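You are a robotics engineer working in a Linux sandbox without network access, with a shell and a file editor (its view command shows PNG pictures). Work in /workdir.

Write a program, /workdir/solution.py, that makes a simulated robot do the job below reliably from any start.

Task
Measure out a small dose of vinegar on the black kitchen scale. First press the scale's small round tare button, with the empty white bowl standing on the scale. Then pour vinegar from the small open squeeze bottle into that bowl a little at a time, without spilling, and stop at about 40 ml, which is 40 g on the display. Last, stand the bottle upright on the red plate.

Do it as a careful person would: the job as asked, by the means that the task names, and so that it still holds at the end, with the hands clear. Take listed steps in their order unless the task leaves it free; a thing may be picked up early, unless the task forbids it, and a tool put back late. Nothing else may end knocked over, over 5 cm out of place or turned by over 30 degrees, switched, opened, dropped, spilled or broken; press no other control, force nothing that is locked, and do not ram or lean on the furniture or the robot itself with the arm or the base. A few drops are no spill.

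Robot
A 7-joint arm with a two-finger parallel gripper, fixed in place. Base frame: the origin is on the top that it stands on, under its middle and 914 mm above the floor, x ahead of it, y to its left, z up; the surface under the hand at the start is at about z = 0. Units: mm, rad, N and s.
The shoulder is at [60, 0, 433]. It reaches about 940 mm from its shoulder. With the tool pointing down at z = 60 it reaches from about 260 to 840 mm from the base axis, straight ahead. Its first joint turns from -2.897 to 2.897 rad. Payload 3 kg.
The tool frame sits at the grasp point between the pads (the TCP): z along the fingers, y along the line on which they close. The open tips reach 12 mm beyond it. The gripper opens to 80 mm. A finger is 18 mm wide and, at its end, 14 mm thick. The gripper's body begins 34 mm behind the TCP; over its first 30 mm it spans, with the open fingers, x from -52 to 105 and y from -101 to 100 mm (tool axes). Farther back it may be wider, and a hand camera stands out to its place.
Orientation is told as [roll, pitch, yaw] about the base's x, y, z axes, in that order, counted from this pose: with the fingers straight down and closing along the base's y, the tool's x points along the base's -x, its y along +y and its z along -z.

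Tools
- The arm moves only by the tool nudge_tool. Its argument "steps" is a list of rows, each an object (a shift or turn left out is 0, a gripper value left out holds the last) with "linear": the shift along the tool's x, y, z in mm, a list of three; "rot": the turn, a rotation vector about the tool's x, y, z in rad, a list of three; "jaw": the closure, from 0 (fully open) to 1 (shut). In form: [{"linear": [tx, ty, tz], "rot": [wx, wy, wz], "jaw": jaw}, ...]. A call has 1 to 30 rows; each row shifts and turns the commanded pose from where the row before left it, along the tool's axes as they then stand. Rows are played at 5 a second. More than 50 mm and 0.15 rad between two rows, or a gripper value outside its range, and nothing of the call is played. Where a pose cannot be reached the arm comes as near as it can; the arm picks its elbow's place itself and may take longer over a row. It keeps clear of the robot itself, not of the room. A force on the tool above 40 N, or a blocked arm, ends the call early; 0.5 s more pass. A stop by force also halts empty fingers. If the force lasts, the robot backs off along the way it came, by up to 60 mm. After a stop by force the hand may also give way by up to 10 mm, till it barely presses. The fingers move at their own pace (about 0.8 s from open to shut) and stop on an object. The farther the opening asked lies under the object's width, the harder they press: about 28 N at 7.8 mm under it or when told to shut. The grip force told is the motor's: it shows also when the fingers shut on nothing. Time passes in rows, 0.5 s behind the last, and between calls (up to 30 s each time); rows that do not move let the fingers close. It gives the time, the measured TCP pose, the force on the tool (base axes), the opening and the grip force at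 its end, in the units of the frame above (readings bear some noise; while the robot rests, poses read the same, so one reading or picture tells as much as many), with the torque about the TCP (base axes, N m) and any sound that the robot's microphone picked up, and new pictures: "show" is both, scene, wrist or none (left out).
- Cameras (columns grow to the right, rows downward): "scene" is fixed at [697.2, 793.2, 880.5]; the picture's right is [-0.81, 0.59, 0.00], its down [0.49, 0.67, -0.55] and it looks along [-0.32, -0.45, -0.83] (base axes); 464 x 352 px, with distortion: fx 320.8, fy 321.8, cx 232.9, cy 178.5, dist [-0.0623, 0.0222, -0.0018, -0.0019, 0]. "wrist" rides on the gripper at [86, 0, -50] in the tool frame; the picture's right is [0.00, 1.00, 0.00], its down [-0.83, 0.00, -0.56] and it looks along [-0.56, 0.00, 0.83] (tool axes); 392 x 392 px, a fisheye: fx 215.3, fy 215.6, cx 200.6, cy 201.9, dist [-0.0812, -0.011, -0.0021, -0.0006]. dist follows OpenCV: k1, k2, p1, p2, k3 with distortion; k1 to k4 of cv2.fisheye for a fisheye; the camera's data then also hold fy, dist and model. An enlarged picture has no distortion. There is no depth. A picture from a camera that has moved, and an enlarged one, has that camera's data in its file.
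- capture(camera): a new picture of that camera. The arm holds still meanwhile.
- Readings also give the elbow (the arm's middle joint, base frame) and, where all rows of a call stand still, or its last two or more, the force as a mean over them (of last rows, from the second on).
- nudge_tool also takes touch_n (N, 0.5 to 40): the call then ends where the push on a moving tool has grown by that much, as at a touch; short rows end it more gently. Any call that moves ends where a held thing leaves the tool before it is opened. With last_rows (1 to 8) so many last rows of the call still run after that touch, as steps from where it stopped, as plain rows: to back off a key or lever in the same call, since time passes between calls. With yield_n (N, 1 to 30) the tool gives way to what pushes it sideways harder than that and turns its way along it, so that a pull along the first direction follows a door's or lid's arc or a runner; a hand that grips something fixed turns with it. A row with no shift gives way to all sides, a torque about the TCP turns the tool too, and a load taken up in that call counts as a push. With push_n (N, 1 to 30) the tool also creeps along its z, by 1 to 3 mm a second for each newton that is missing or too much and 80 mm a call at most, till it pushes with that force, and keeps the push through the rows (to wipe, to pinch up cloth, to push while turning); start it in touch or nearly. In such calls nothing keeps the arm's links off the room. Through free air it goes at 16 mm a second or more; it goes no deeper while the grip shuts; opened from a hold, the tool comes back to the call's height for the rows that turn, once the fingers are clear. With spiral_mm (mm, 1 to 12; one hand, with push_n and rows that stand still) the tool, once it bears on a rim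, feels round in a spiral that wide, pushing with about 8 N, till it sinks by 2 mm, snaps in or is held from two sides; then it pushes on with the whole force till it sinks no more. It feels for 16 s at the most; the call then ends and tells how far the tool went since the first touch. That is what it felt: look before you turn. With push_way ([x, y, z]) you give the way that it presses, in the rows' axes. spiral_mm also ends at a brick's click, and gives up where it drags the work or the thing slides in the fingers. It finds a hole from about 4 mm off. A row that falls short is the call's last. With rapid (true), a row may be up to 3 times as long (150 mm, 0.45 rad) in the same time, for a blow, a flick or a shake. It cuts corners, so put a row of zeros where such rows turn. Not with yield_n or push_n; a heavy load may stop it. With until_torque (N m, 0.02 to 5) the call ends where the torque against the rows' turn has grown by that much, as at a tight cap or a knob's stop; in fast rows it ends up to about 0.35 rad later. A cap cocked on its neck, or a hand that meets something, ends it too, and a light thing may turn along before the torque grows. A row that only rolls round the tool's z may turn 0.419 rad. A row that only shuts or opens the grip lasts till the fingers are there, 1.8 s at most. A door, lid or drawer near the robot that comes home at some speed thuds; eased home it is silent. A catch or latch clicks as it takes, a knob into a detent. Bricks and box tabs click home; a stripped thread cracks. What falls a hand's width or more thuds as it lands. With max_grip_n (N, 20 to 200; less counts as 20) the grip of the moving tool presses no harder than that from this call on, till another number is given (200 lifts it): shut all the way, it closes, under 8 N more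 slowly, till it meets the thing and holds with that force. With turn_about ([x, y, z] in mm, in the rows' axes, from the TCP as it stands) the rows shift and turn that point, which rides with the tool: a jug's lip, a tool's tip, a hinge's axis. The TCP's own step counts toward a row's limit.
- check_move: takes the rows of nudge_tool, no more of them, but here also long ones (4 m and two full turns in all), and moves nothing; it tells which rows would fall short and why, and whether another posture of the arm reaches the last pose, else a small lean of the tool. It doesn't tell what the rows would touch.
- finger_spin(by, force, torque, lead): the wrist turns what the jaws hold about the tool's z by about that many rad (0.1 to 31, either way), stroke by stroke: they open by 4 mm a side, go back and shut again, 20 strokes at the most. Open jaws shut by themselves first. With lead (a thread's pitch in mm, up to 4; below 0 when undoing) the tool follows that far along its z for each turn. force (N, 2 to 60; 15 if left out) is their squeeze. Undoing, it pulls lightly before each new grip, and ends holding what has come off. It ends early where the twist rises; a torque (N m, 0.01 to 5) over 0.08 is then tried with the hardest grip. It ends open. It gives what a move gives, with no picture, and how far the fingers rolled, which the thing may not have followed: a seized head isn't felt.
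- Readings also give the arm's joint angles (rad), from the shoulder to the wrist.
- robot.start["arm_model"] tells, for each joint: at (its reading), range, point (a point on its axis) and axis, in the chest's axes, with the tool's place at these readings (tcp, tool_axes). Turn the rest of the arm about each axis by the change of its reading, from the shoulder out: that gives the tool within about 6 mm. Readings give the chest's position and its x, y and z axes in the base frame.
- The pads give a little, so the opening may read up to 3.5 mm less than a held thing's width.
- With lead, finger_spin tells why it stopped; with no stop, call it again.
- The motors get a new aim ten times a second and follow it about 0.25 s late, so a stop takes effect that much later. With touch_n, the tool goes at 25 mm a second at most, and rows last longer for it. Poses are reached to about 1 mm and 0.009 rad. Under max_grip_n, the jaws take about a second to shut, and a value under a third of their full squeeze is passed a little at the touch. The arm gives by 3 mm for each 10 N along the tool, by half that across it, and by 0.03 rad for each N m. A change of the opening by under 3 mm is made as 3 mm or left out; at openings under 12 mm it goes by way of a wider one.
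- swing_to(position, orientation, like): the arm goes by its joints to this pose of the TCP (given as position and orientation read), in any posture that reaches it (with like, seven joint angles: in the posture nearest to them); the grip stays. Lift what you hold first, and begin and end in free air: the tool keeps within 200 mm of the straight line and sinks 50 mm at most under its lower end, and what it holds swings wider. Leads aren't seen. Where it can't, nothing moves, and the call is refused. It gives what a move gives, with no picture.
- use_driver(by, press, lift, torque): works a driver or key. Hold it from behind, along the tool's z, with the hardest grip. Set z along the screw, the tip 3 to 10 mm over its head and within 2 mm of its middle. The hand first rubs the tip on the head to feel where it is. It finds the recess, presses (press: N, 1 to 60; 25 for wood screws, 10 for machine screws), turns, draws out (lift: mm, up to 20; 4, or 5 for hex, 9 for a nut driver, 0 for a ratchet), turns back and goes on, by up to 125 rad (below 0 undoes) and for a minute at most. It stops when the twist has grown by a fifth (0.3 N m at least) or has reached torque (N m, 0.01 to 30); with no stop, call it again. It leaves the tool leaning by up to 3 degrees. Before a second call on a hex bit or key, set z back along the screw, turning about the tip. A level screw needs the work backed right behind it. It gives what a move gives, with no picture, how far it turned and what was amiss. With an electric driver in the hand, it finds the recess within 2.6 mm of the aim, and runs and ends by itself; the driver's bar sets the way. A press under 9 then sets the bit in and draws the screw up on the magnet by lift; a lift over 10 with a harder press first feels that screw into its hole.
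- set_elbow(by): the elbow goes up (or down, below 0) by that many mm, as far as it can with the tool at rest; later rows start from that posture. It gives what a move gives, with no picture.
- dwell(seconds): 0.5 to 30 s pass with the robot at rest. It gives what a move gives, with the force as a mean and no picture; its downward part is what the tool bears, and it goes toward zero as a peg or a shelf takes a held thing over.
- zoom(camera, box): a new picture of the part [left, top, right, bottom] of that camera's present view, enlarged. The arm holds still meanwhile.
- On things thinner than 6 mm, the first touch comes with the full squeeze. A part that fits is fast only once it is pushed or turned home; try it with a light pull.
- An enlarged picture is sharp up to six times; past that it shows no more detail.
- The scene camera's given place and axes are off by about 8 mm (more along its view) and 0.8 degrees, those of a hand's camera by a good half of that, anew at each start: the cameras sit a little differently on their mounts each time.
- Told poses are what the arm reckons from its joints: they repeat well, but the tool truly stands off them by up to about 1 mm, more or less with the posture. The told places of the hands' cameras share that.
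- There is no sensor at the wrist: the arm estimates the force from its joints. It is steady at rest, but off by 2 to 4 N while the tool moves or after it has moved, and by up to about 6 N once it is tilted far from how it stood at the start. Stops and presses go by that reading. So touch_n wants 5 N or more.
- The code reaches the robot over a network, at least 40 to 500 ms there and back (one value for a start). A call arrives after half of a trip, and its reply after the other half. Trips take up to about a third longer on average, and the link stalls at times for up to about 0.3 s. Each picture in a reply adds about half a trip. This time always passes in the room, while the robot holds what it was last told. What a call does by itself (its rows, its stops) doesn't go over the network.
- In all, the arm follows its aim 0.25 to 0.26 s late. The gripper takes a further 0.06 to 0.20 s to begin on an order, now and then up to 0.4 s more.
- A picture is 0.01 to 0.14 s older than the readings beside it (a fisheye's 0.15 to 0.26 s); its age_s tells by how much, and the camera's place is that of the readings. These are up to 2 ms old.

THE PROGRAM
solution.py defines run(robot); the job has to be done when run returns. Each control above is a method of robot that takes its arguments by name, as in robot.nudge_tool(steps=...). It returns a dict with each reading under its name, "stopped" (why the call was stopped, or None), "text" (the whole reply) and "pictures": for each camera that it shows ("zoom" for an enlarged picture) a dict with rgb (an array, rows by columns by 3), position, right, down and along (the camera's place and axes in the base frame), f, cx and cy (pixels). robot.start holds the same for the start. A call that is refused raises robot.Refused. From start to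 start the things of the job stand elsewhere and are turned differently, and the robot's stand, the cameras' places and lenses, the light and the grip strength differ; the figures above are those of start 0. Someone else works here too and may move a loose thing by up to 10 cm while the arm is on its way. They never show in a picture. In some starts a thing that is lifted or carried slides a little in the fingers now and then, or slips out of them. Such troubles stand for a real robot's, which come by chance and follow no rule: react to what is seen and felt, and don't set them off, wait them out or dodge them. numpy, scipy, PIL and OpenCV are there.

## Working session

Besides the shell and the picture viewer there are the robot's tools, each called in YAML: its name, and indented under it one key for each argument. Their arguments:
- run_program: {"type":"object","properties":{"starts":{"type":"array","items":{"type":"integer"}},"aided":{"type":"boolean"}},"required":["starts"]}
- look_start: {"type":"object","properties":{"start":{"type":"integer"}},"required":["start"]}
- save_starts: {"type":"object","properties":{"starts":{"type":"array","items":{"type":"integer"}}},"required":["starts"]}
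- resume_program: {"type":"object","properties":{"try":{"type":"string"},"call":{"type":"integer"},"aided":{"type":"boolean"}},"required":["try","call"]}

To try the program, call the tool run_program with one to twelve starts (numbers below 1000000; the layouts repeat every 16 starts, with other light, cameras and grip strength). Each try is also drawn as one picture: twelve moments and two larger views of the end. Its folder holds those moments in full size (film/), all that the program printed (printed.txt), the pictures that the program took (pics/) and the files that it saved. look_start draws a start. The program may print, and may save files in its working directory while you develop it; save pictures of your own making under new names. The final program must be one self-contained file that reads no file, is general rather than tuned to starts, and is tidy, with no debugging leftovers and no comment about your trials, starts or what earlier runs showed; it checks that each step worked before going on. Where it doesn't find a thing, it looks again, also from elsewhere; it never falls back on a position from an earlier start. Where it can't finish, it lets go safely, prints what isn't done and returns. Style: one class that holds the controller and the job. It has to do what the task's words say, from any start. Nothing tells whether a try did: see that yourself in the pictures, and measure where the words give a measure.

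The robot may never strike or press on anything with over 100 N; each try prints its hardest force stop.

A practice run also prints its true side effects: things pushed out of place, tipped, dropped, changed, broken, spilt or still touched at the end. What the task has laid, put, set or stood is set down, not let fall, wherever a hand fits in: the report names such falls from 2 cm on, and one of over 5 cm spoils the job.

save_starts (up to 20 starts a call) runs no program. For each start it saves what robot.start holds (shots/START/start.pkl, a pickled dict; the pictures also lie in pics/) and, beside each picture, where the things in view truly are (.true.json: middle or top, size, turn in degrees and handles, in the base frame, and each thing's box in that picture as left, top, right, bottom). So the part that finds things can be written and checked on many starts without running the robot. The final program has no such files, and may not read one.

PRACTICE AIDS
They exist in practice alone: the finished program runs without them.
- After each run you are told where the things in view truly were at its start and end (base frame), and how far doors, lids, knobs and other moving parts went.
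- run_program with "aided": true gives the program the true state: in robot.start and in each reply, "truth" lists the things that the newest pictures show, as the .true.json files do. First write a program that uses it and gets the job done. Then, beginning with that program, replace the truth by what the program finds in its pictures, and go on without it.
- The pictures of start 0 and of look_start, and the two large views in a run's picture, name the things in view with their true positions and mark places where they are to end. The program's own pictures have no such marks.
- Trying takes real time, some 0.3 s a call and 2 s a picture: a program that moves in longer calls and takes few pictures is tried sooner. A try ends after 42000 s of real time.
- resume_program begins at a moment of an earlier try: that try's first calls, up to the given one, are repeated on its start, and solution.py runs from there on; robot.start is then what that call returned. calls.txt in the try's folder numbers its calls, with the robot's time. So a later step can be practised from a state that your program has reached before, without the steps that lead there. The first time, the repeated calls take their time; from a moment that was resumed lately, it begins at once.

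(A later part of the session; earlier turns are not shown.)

View /workdir/view/scene0.png

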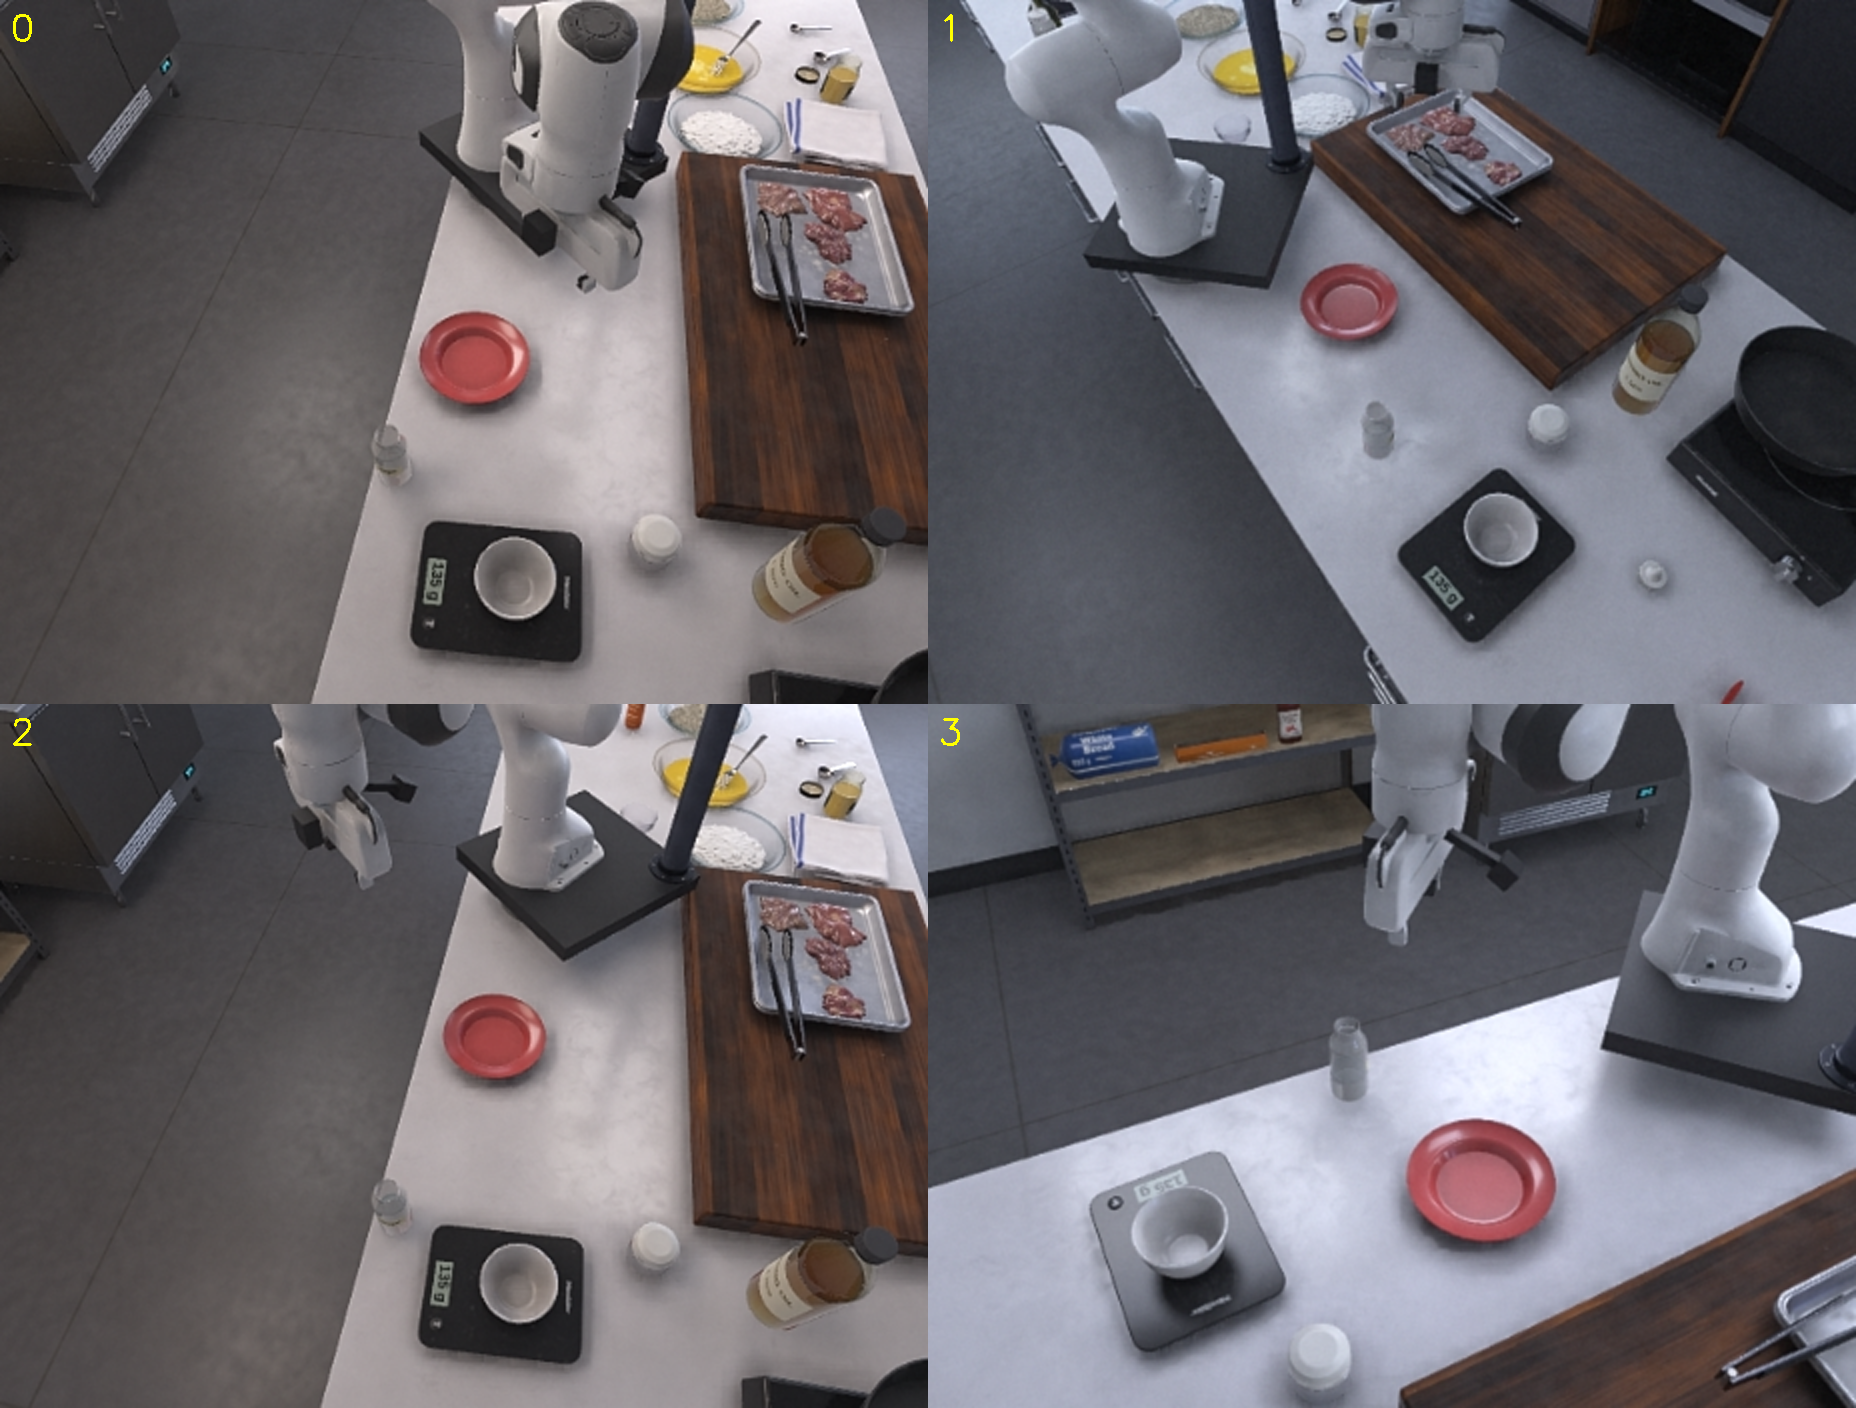

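View /workdir/view/scene1.png

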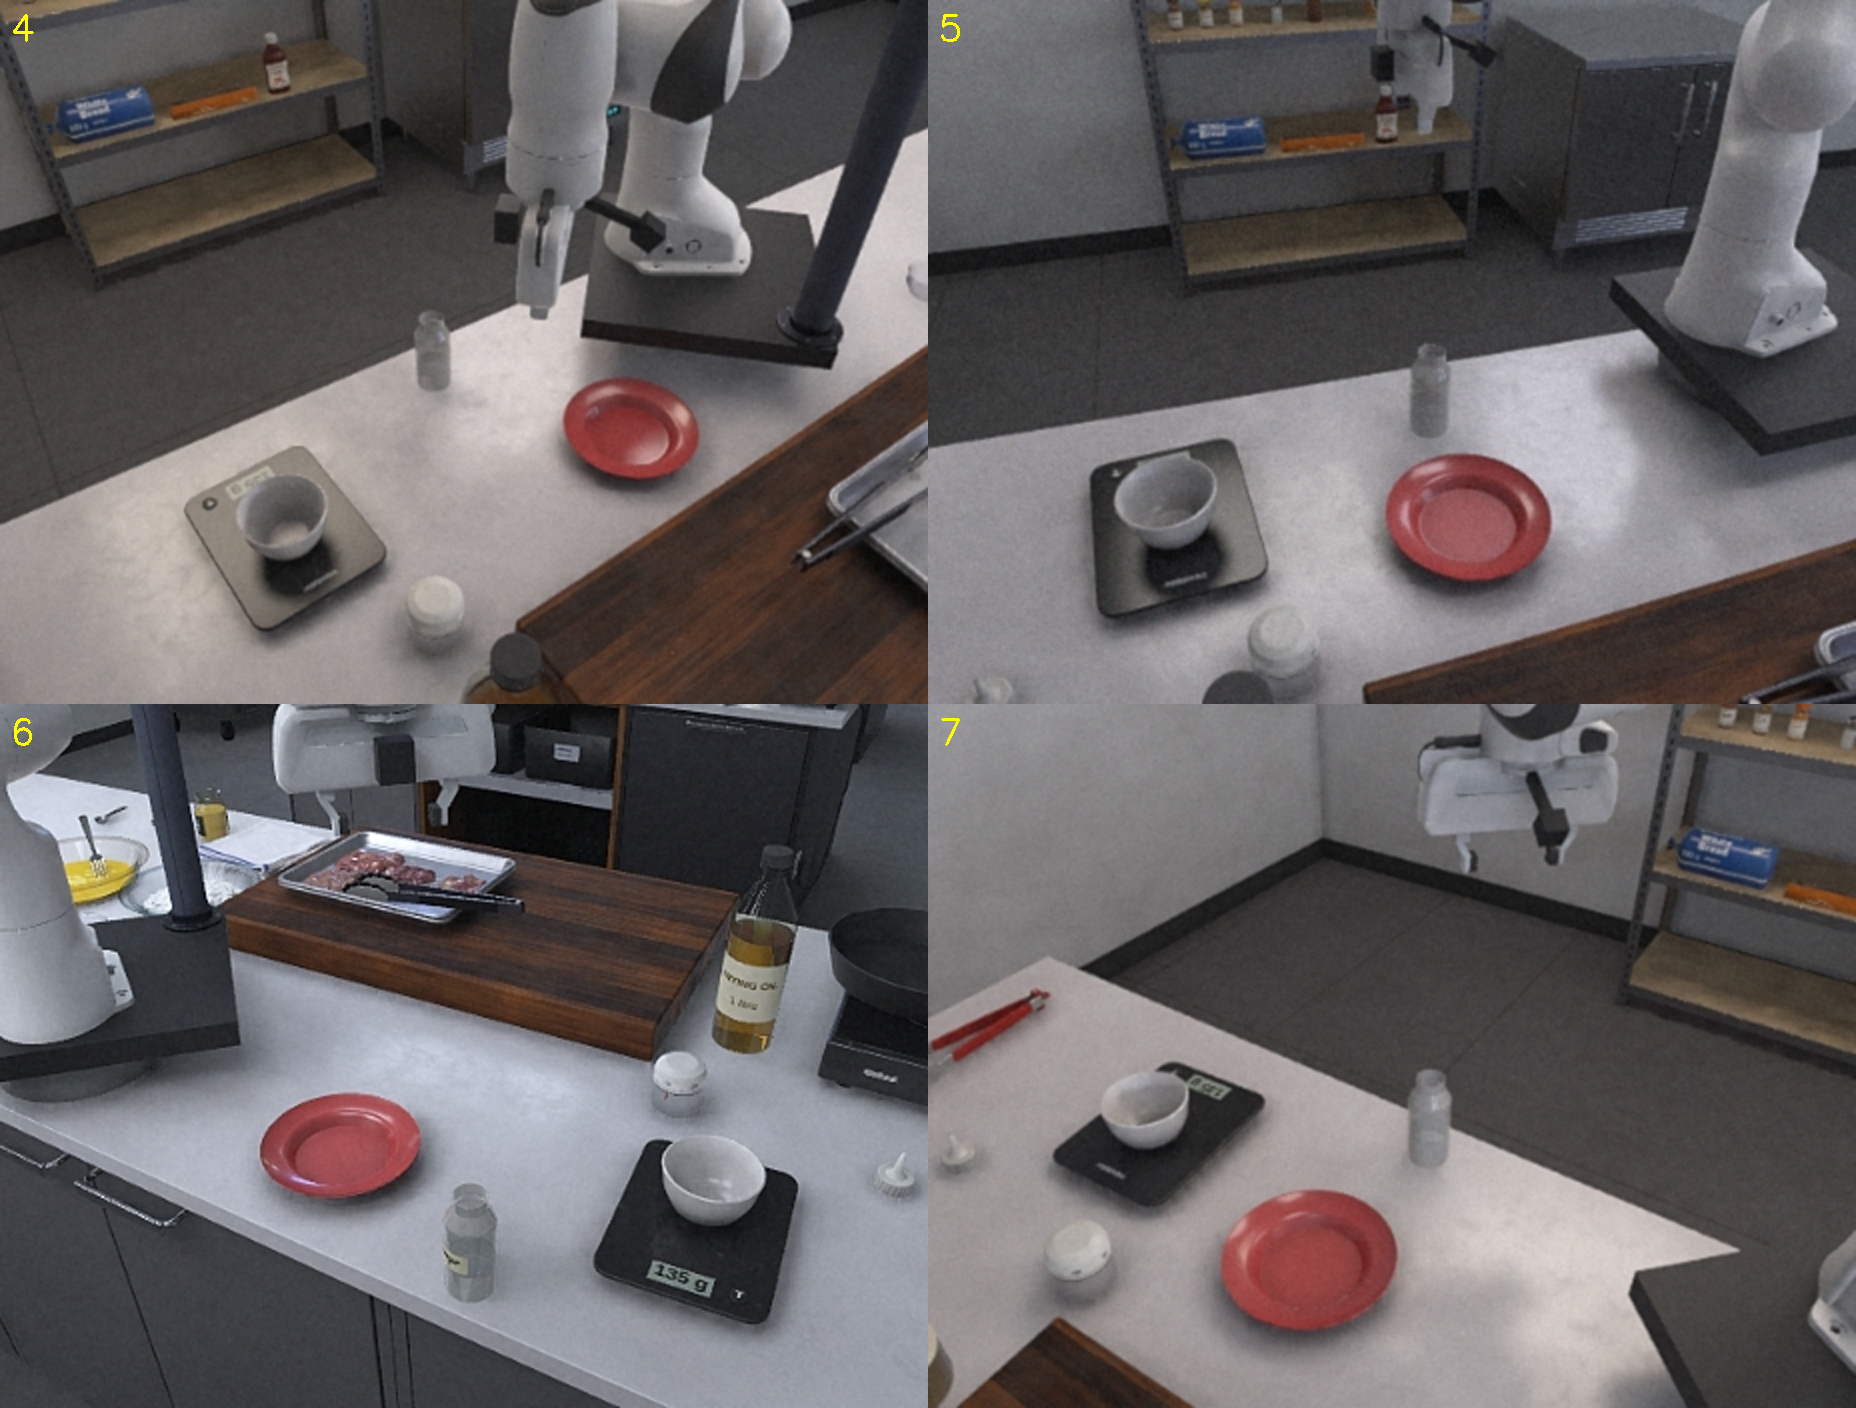

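View /workdir/view/scene2.png

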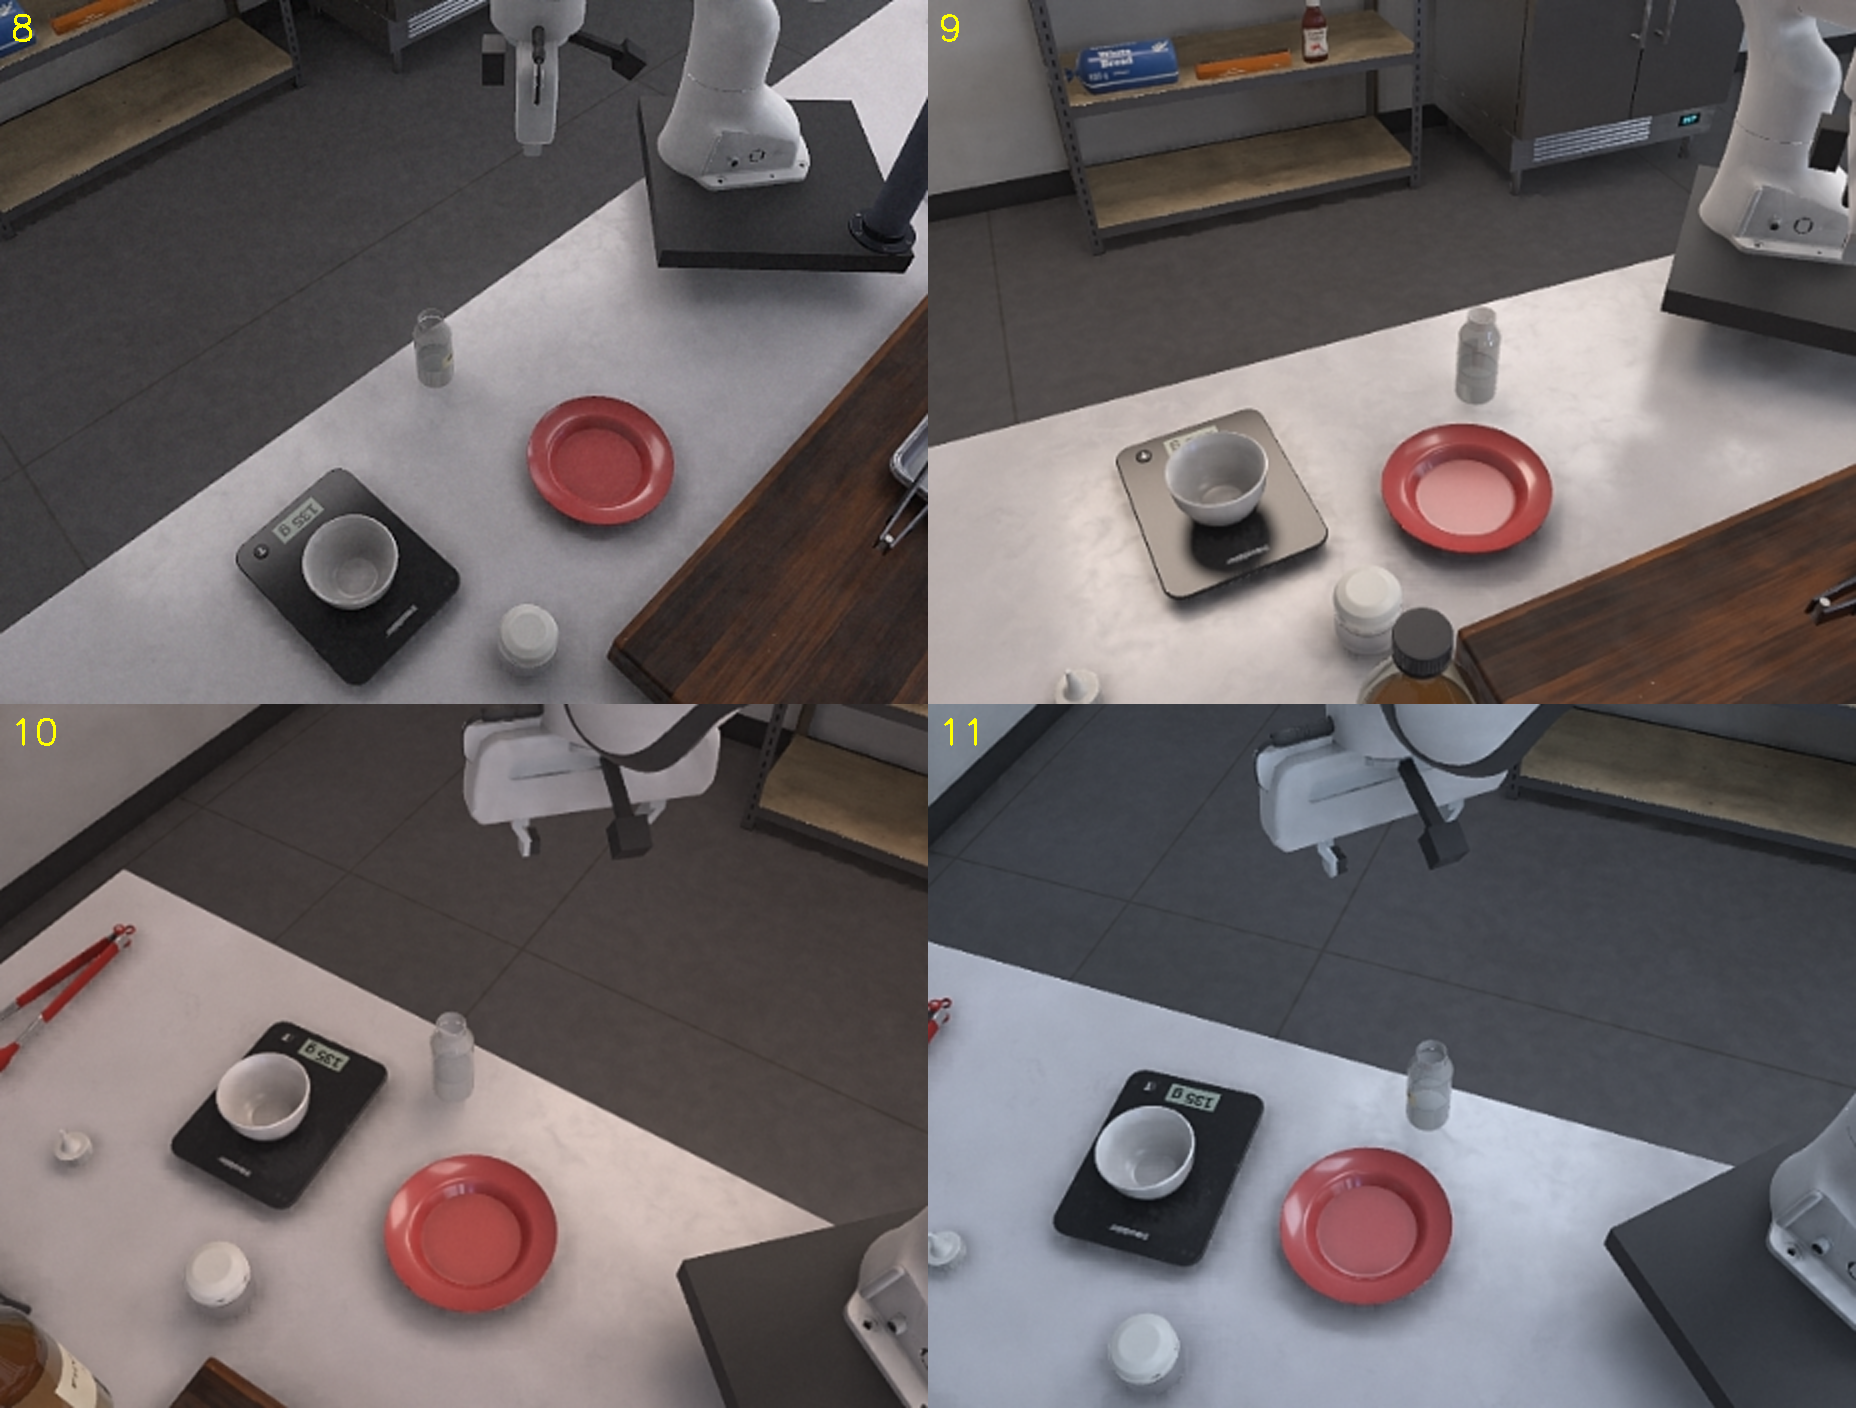

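View /workdir/view/scene3.png

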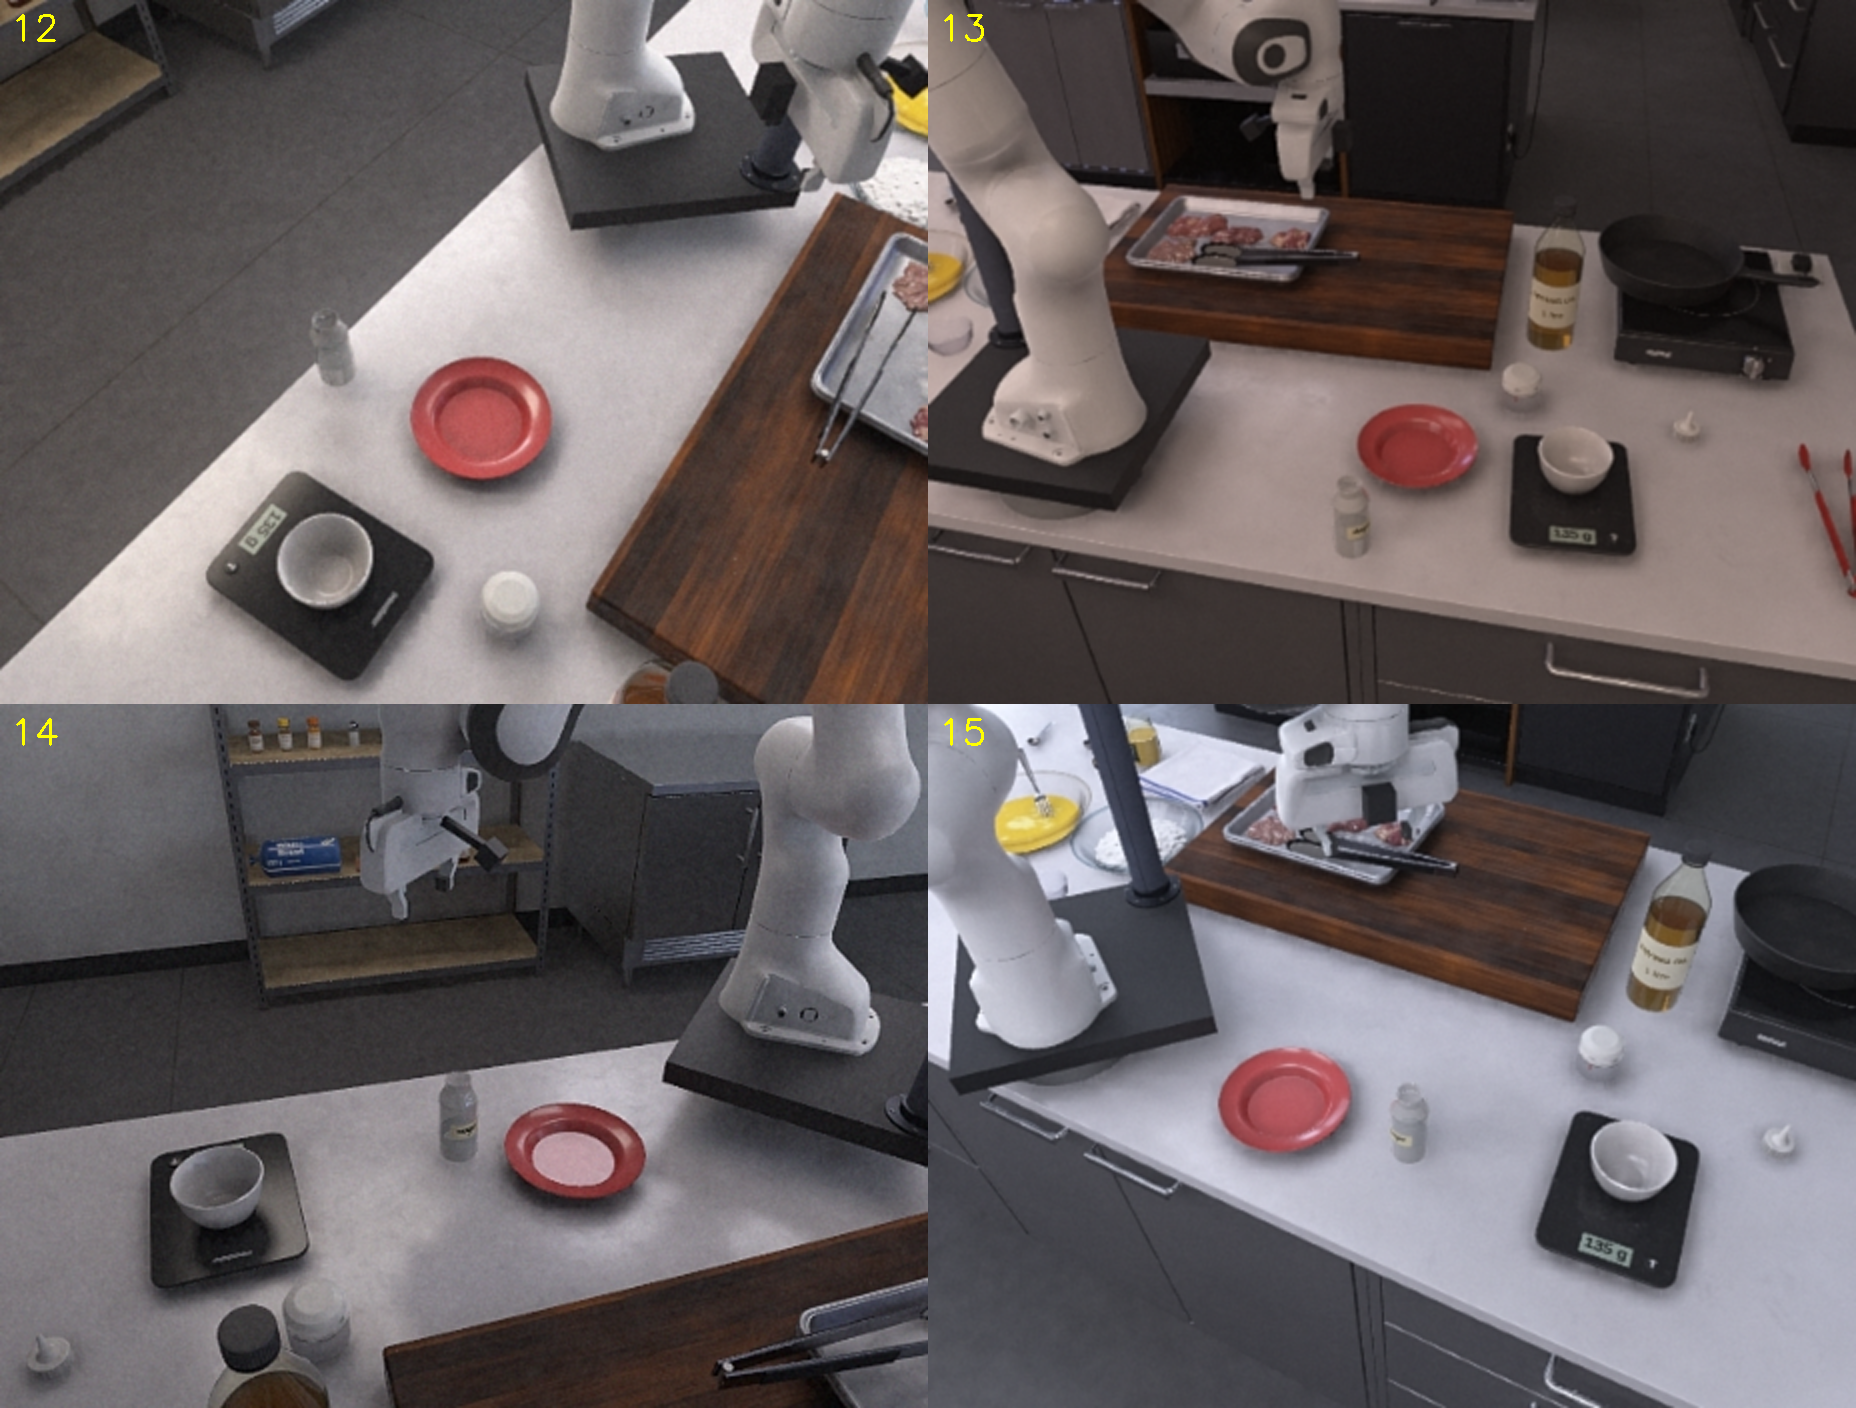

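```bash
cd /workdir && python3 -c "
import pickle,json,numpy as np
for i in range(16):
    d=pickle.load(open(f'shots/{i}/start.pkl','rb'))
    print(i,d['position'],d['orientation'],d['joint angles'],d['pictures']['scene']['position'],d['pictures']['scene']['f'])
    T={}
    for c in ['wrist','scene']:
        for t in json.load(open(f'shots/{i}/pics/000_{c}.true.json'))['things']: T[t['name']]=t
    for n,t in T.items(): print('    ',n,t['centre'],t.get('size'),t.get('yaw'),t.get('foot_top_z'))
"
```

```text
0 [294.6, 433.8, 320.3] [0.0, 0.0, -0.002] [1.068, -0.003, 0.007, 2.388, 0.0, 0.757, 1.075] [697.2 793.2 880.5] 320.8
     kitchen scale tare button [631.0, 628.0, 19.0] None None None
     vinegar squeeze bottle [551.0, 414.0, 58.0] [50.0, 50.0, 116.0] 133.0 [0.0, 117.0]
     small white bowl [517.0, 655.0, 46.0] [102.0, 99.0, 57.0] 45.0 [18.0, 75.0]
     red side plate [342.0, 326.0, 14.0] [180.0, 180.0, 29.0] -175.0 [0.0, 29.0]
     dial [325.0, 721.0, 48.0] None None None
     kitchen timer [325.0, 721.0, 17.0] [62.0, 62.0, 34.0] 35.0 [0.0, 35.0]
     kitchen scale [530.0, 643.0, 9.0] [170.0, 220.0, 18.0] 49.0 [0.0, 18.0]
     lid [223.0, 873.0, 264.0] [36.0, 36.0, 16.0] 45.0 [256.0, 272.0]
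1 [-38.5, 467.9, 346.6] [0.0, 0.0, 0.0] [0.96, -0.134, 0.815, 2.412, 0.133, 0.827, 1.681] [818.3 559.1 919.5] 312.6
     kitchen scale tare button [631.0, 628.0, 19.0] None None None
     vinegar squeeze bottle [384.0, 456.0, 58.0] [50.0, 50.0, 116.0] -170.0 [0.0, 117.0]
     small white bowl [517.0, 655.0, 46.0] [102.0, 99.0, 57.0] 45.0 [18.0, 75.0]
     red side plate [113.0, 352.0, 14.0] [180.0, 180.0, 29.0] -170.0 [0.0, 29.0]
     kitchen tongs [-140.0, 524.0, 98.0] [314.0, 28.0, 40.0] 45.0 [64.0, 132.0]
     kitchen tongs arm [-162.0, 537.0, 98.0] None None None
     chicken cutlet [-382.0, 478.0, 75.0] None None None
     upper sheet pan [-285.0, 507.0, 79.0] [330.0, 261.0, 28.0] 45.0 [65.0, 93.0]
     lower sheet pan [-285.0, 507.0, 72.0] [330.0, 261.0, 28.0] 45.0 [58.0, 86.0]
     walnut chopping board [-192.0, 617.0, 29.0] [760.0, 470.0, 58.0] 46.0 [0.0, 58.0]
2 [473.3, 107.6, 373.6] [0.0, 0.0, -0.002] [0.222, -0.288, 0.033, 2.543, 0.012, 0.887, 0.246] [725.7 745.1 905. ] 307.6
     kitchen scale tare button [667.0, 593.0, 19.0] None None None
     vinegar squeeze bottle [634.0, 429.0, 58.0] [50.0, 50.0, 116.0] 146.0 [0.0, 117.0]
     small white bowl [552.0, 620.0, 46.0] [102.0, 99.0, 57.0] 45.0 [18.0, 75.0]
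     red side plate [325.0, 251.0, 14.0] [180.0, 180.0, 29.0] 106.0 [0.0, 29.0]
3 [369.9, 343.6, 316.6] [0.0, 0.0, 0.0] [0.789, -0.08, 0.049, 2.491, 0.005, 0.73, 0.833] [ 146.2 1018.7  798.2] 402.4
     kitchen scale tare button [631.0, 628.0, 19.0] None None None
     vinegar squeeze bottle [453.0, 344.0, 58.0] [50.0, 50.0, 116.0] -42.0 [0.0, 117.0]
     small white bowl [517.0, 655.0, 46.0] [102.0, 99.0, 57.0] 45.0 [18.0, 75.0]
     red side plate [241.0, 439.0, 14.0] [180.0, 180.0, 29.0] 68.0 [0.0, 29.0]
4 [183.3, 420.8, 315.9] [-0.002, 0.0, 0.007] [1.26, -0.147, 0.026, 2.567, 0.005, 0.721, 1.274] [ 135.2 1057.2  773.6] 391.4
     kitchen scale tare button [561.0, 558.0, 19.0] None None None
     vinegar squeeze bottle [347.0, 273.0, 58.0] [50.0, 50.0, 116.0] -37.0 [0.0, 117.0]
     small white bowl [446.0, 584.0, 46.0] [102.0, 99.0, 57.0] 45.0 [18.0, 75.0]
     red side plate [64.0, 329.0, 14.0] [180.0, 180.0, 29.0] 109.0 [0.0, 29.0]
     dial [255.0, 650.0, 48.0] None None None
     kitchen timer [255.0, 650.0, 17.0] [62.0, 62.0, 34.0] 35.0 [0.0, 35.0]
     lid [152.0, 803.0, 264.0] [36.0, 36.0, 16.0] 45.0 [256.0, 272.0]
     frying oil bottle [152.0, 803.0, 134.0] [82.0, 82.0, 268.0] 45.0 [0.0, 268.0]
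     kitchen scale [460.0, 573.0, 9.0] [170.0, 220.0, 18.0] 49.0 [0.0, 18.0]
5 [410.2, -259.0, 318.4] [0.0, 0.0, 0.0] [-0.602, -0.161, -0.037, 2.576, -0.009, 0.726, -0.63] [701.3 675.9 639.2] 378.0
     kitchen scale tare button [841.0, -2.0, 19.0] None None None
     vinegar squeeze bottle [460.0, -6.0, 58.0] [50.0, 50.0, 116.0] 43.0 [0.0, 117.0]
     small white bowl [779.0, 98.0, 46.0] [102.0, 99.0, 57.0] 0.0 [18.0, 75.0]
     red side plate [471.0, 165.0, 14.0] [180.0, 180.0, 29.0] -175.0 [0.0, 29.0]
6 [278.3, 392.8, 377.5] [0.0, 0.0, -0.002] [1.038, -0.225, 0.026, 2.47, 0.007, 0.899, 1.059] [1080.8  249.4  659.2] 431.7
     kitchen scale tare button [631.0, 628.0, 19.0] None None None
     vinegar squeeze bottle [529.0, 399.0, 58.0] [50.0, 50.0, 116.0] 18.0 [0.0, 117.0]
     small white bowl [517.0, 655.0, 46.0] [102.0, 99.0, 57.0] 45.0 [18.0, 75.0]
     red side plate [312.0, 309.0, 14.0] [180.0, 180.0, 29.0] -26.0 [0.0, 29.0]
7 [509.4, 232.8, 340.1] [-0.002, 0.0, 0.0] [0.464, -0.003, 0.014, 2.327, -0.002, 0.819, 0.478] [-257.6  528.3  682.3] 409.1
     kitchen scale tare button [631.0, 628.0, 19.0] None None None
     vinegar squeeze bottle [434.0, 332.0, 58.0] [50.0, 50.0, 116.0] 16.0 [0.0, 117.0]
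     small white bowl [517.0, 655.0, 46.0] [102.0, 99.0, 57.0] 45.0 [18.0, 75.0]
     red side plate [291.0, 493.0, 14.0] [180.0, 180.0, 29.0] -178.0 [0.0, 29.0]
8 [333.5, 275.2, 361.3] [0.0, -0.007, 0.004] [0.74, -0.396, 0.052, 2.679, 0.019, 0.855, 0.771] [363.5 977.1 875.9] 400.4
     kitchen scale tare button [631.0, 628.0, 19.0] None None None
     vinegar squeeze bottle [449.0, 357.0, 58.0] [50.0, 50.0, 116.0] -98.0 [0.0, 117.0]
     small white bowl [517.0, 655.0, 46.0] [102.0, 99.0, 57.0] 45.0 [18.0, 75.0]
     red side plate [236.0, 494.0, 14.0] [180.0, 180.0, 29.0] 156.0 [0.0, 29.0]
9 [3.0, 392.1, 332.6] [0.0, 0.0, -0.002] [1.094, -0.379, 0.644, 2.676, 0.316, 0.799, 1.48] [ 139.1 1144.2  715.4] 440.7
     kitchen scale tare button [631.0, 628.0, 19.0] None None None
     vinegar squeeze bottle [334.0, 370.0, 58.0] [50.0, 50.0, 116.0] 67.0 [0.0, 117.0]
     small white bowl [517.0, 655.0, 46.0] [102.0, 99.0, 57.0] 45.0 [18.0, 75.0]
     red side plate [291.0, 538.0, 14.0] [180.0, 180.0, 29.0] 54.0 [0.0, 29.0]
     kitchen tongs [-140.0, 524.0, 98.0] [314.0, 28.0, 40.0] 45.0 [64.0, 132.0]
     kitchen tongs arm [-162.0, 537.0, 98.0] None None None
     upper sheet pan [-285.0, 507.0, 79.0] [330.0, 261.0, 28.0] 45.0 [65.0, 93.0]
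     chicken cutlet [-298.0, 524.0, 74.0] None None None
     lower sheet pan [-285.0, 507.0, 72.0] [330.0, 261.0, 28.0] 45.0 [58.0, 86.0]
     walnut chopping board [-192.0, 617.0, 29.0] [760.0, 470.0, 58.0] 46.0 [0.0, 58.0]
10 [420.9, 257.6, 383.0] [0.0, 0.0, 0.0] [0.586, -0.251, 0.033, 2.48, 0.01, 0.913, 0.613] [-152.8  474.7  850.1] 440.7
     kitchen scale tare button [561.0, 558.0, 19.0] None None None
     vinegar squeeze bottle [458.0, 370.0, 58.0] [50.0, 50.0, 116.0] 90.0 [0.0, 117.0]
     small white bowl [446.0, 584.0, 46.0] [102.0, 99.0, 57.0] 45.0 [18.0, 75.0]
     red side plate [258.0, 392.0, 14.0] [180.0, 180.0, 29.0] -57.0 [0.0, 29.0]
11 [431.1, 313.6, 381.2] [0.0, 0.0, 0.0] [0.646, -0.124, 0.056, 2.349, 0.009, 0.915, 0.696] [-91.2 576.3 857. ] 438.0
     kitchen scale tare button [561.0, 558.0, 19.0] None None None
     vinegar squeeze bottle [397.0, 276.0, 58.0] [50.0, 50.0, 116.0] 155.0 [0.0, 117.0]
     small white bowl [446.0, 584.0, 46.0] [102.0, 99.0, 57.0] 45.0 [18.0, 75.0]
     red side plate [291.0, 404.0, 14.0] [180.0, 180.0, 29.0] -64.0 [0.0, 29.0]
12 [17.1, 440.8, 396.3] [0.0, -0.001, 0.0] [0.965, -0.349, 0.679, 2.457, 0.26, 0.977, 1.464] [411.  979.1 886.9] 387.5
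     kitchen scale tare button [631.0, 628.0, 19.0] None None None
     vinegar squeeze bottle [497.0, 364.0, 58.0] [50.0, 50.0, 116.0] -6.0 [0.0, 117.0]
     small white bowl [517.0, 655.0, 46.0] [102.0, 99.0, 57.0] 45.0 [18.0, 75.0]
     red side plate [318.0, 474.0, 14.0] [180.0, 180.0, 29.0] -72.0 [0.0, 29.0]
     kitchen tongs [-140.0, 524.0, 98.0] [314.0, 28.0, 40.0] 45.0 [64.0, 132.0]
     kitchen tongs arm [-162.0, 537.0, 98.0] None None None
     chicken cutlet [-231.0, 604.0, 75.0] None None None
     upper sheet pan [-285.0, 507.0, 79.0] [330.0, 261.0, 28.0] 45.0 [65.0, 93.0]
13 [310.7, 319.8, 348.4] [0.002, 0.0, -0.002] [0.867, -0.309, 0.038, 2.637, 0.017, 0.813, 0.895] [ 669.9 -816.6  902.9] 440.7
     kitchen scale tare button [791.0, -2.0, 19.0] None None None
     vinegar squeeze bottle [447.0, -64.0, 58.0] [50.0, 50.0, 116.0] 51.0 [0.0, 117.0]
     small white bowl [729.0, 98.0, 46.0] [102.0, 99.0, 57.0] 0.0 [18.0, 75.0]
     red side plate [500.0, 124.0, 14.0] [180.0, 180.0, 29.0] 102.0 [0.0, 29.0]
     kitchen tongs [172.0, 470.0, 98.0] [314.0, 28.0, 40.0] 0.0 [64.0, 132.0]
     kitchen tongs arm [165.0, 495.0, 98.0] None None None
     lid [675.0, 460.0, 264.0] [36.0, 36.0, 16.0] 0.0 [256.0, 272.0]
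     chicken cutlet [164.0, 591.0, 75.0] None None None
     walnut chopping board [200.0, 572.0, 29.0] [760.0, 470.0, 58.0] 1.0 [0.0, 58.0]
     upper sheet pan [57.0, 560.0, 79.0] [330.0, 261.0, 28.0] 0.0 [65.0, 93.0]
     dial [640.0, 280.0, 48.0] None None None
     lower sheet pan [57.0, 560.0, 72.0] [330.0, 261.0, 28.0] 0.0 [58.0, 86.0]
14 [450.9, 323.8, 305.2] [0.002, 0.0, -0.002] [0.688, 0.061, 0.003, 2.351, 0.0, 0.728, 0.693] [ -28.2 1048.   672.2] 379.0
     kitchen scale tare button [631.0, 629.0, 19.0] None None None
     vinegar squeeze bottle [350.0, 407.0, 58.0] [50.0, 50.0, 116.0] -121.0 [0.0, 117.0]
     small white bowl [517.0, 655.0, 46.0] [102.0, 99.0, 57.0] 45.0 [18.0, 75.0]
     red side plate [211.0, 349.0, 14.0] [180.0, 180.0, 29.0] -132.0 [0.0, 29.0]
     kitchen scale [530.0, 643.0, 9.0] [170.0, 220.0, 18.0] 49.0 [0.0, 18.0]
15 [173.9, 439.0, 349.1] [0.002, 0.0, 0.0] [1.283, -0.168, 0.035, 2.491, 0.009, 0.817, 1.311] [917.1 227.4 844.8] 388.6
     kitchen scale tare button [631.0, 628.0, 19.0] None None None
     vinegar squeeze bottle [371.0, 419.0, 58.0] [50.0, 50.0, 116.0] 27.0 [0.0, 117.0]
     small white bowl [517.0, 655.0, 46.0] [102.0, 99.0, 57.0] 45.0 [18.0, 75.0]
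     red side plate [252.0, 281.0, 14.0] [180.0, 180.0, 29.0] 163.0 [0.0, 29.0]
     kitchen tongs [-140.0, 524.0, 98.0] [314.0, 28.0, 40.0] 45.0 [64.0, 132.0]
     kitchen tongs arm [-162.0, 537.0, 98.0] None None None
     dial [325.0, 721.0, 48.0] None None None
     lid [223.0, 873.0, 264.0] [36.0, 36.0, 16.0] 45.0 [256.0, 272.0]
```

```bash
cd /workdir && python3 -c "
import pickle,cv2,numpy as np
ims=[]
for i in range(16):
    d=pickle.load(open(f'shots/{i}/start.pkl','rb'))
    im=d['pictures']['wrist']['rgb'][:,:,::-1].copy()
    cv2.putText(im,str(i),(10,30),0,1,(0,255,255),2)
    ims.append(im)
    p=d['pictures']['wrist']; print(i,p['f'],p['cx'],p['cy'],p['dist'],p['position']-np.array(d['position']),p['along'])
cv2.imwrite(f'view/wrist_all.png',np.vstack([np.hstack(ims[4*k:4*k+4]) for k in range(4)]))
"
```

```text
0 215.3 200.6 201.9 [-0.0812 -0.011  -0.0021 -0.0006] [-85.2  -0.1  50.6] [ 0.5621 -0.0015 -0.8271]
1 215.3 200.6 201.9 [-0.0812 -0.011  -0.0021 -0.0006] [-85.2  -1.   50.9] [ 5.635e-01 -5.000e-04 -8.261e-01]
2 215.3 200.6 201.9 [-0.0812 -0.011  -0.0021 -0.0006] [-85.7  -0.6  50.7] [ 0.5627 -0.0015 -0.8267]
3 215.3 200.6 201.9 [-0.0812 -0.011  -0.0021 -0.0006] [-85.4   0.1  50.8] [ 5.634e-01 -4.000e-04 -8.262e-01]
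4 215.3 200.6 201.9 [-0.0812 -0.011  -0.0021 -0.0006] [-85.3   0.2  51.3] [ 0.5625  0.0028 -0.8269]
5 215.3 200.6 201.9 [-0.0812 -0.011  -0.0021 -0.0006] [-87.1  -0.9  51. ] [ 0.5629 -0.0015 -0.8265]
6 215.3 200.6 201.9 [-0.0812 -0.011  -0.0021 -0.0006] [-86.6   0.7  51. ] [ 5.618e-01 -7.000e-04 -8.273e-01]
7 215.3 200.6 201.9 [-0.0812 -0.011  -0.0021 -0.0006] [-86.3  -1.3  50.9] [ 0.5627 -0.0011 -0.8266]
8 215.3 200.6 201.9 [-0.0812 -0.011  -0.0021 -0.0006] [-85.8  -0.9  50.3] [ 0.5677  0.002  -0.8233]
9 215.3 200.6 201.9 [-0.0812 -0.011  -0.0021 -0.0006] [-86.4   0.8  51.1] [ 5.620e-01 -8.000e-04 -8.272e-01]
10 215.3 200.6 201.9 [-0.0812 -0.011  -0.0021 -0.0006] [-86.6  -0.7  50.9] [ 5.628e-01 -3.000e-04 -8.266e-01]
11 215.3 200.6 201.9 [-0.0812 -0.011  -0.0021 -0.0006] [-85.7   0.3  50.8] [ 5.620e-01  2.000e-04 -8.272e-01]
12 215.3 200.6 201.9 [-0.0812 -0.011  -0.0021 -0.0006] [-85.2  -0.3  50.7] [ 0.563  -0.     -0.8264]
13 215.3 200.6 201.9 [-0.0812 -0.011  -0.0021 -0.0006] [-85.2   0.2  50.8] [ 5.624e-01  4.000e-04 -8.268e-01]
14 215.3 200.6 201.9 [-0.0812 -0.011  -0.0021 -0.0006] [-87.1   0.8  50.7] [ 0.564  -0.0012 -0.8257]
15 215.3 200.6 201.9 [-0.0812 -0.011  -0.0021 -0.0006] [-87.3   0.4  51. ] [ 0.5614  0.0016 -0.8276]
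```

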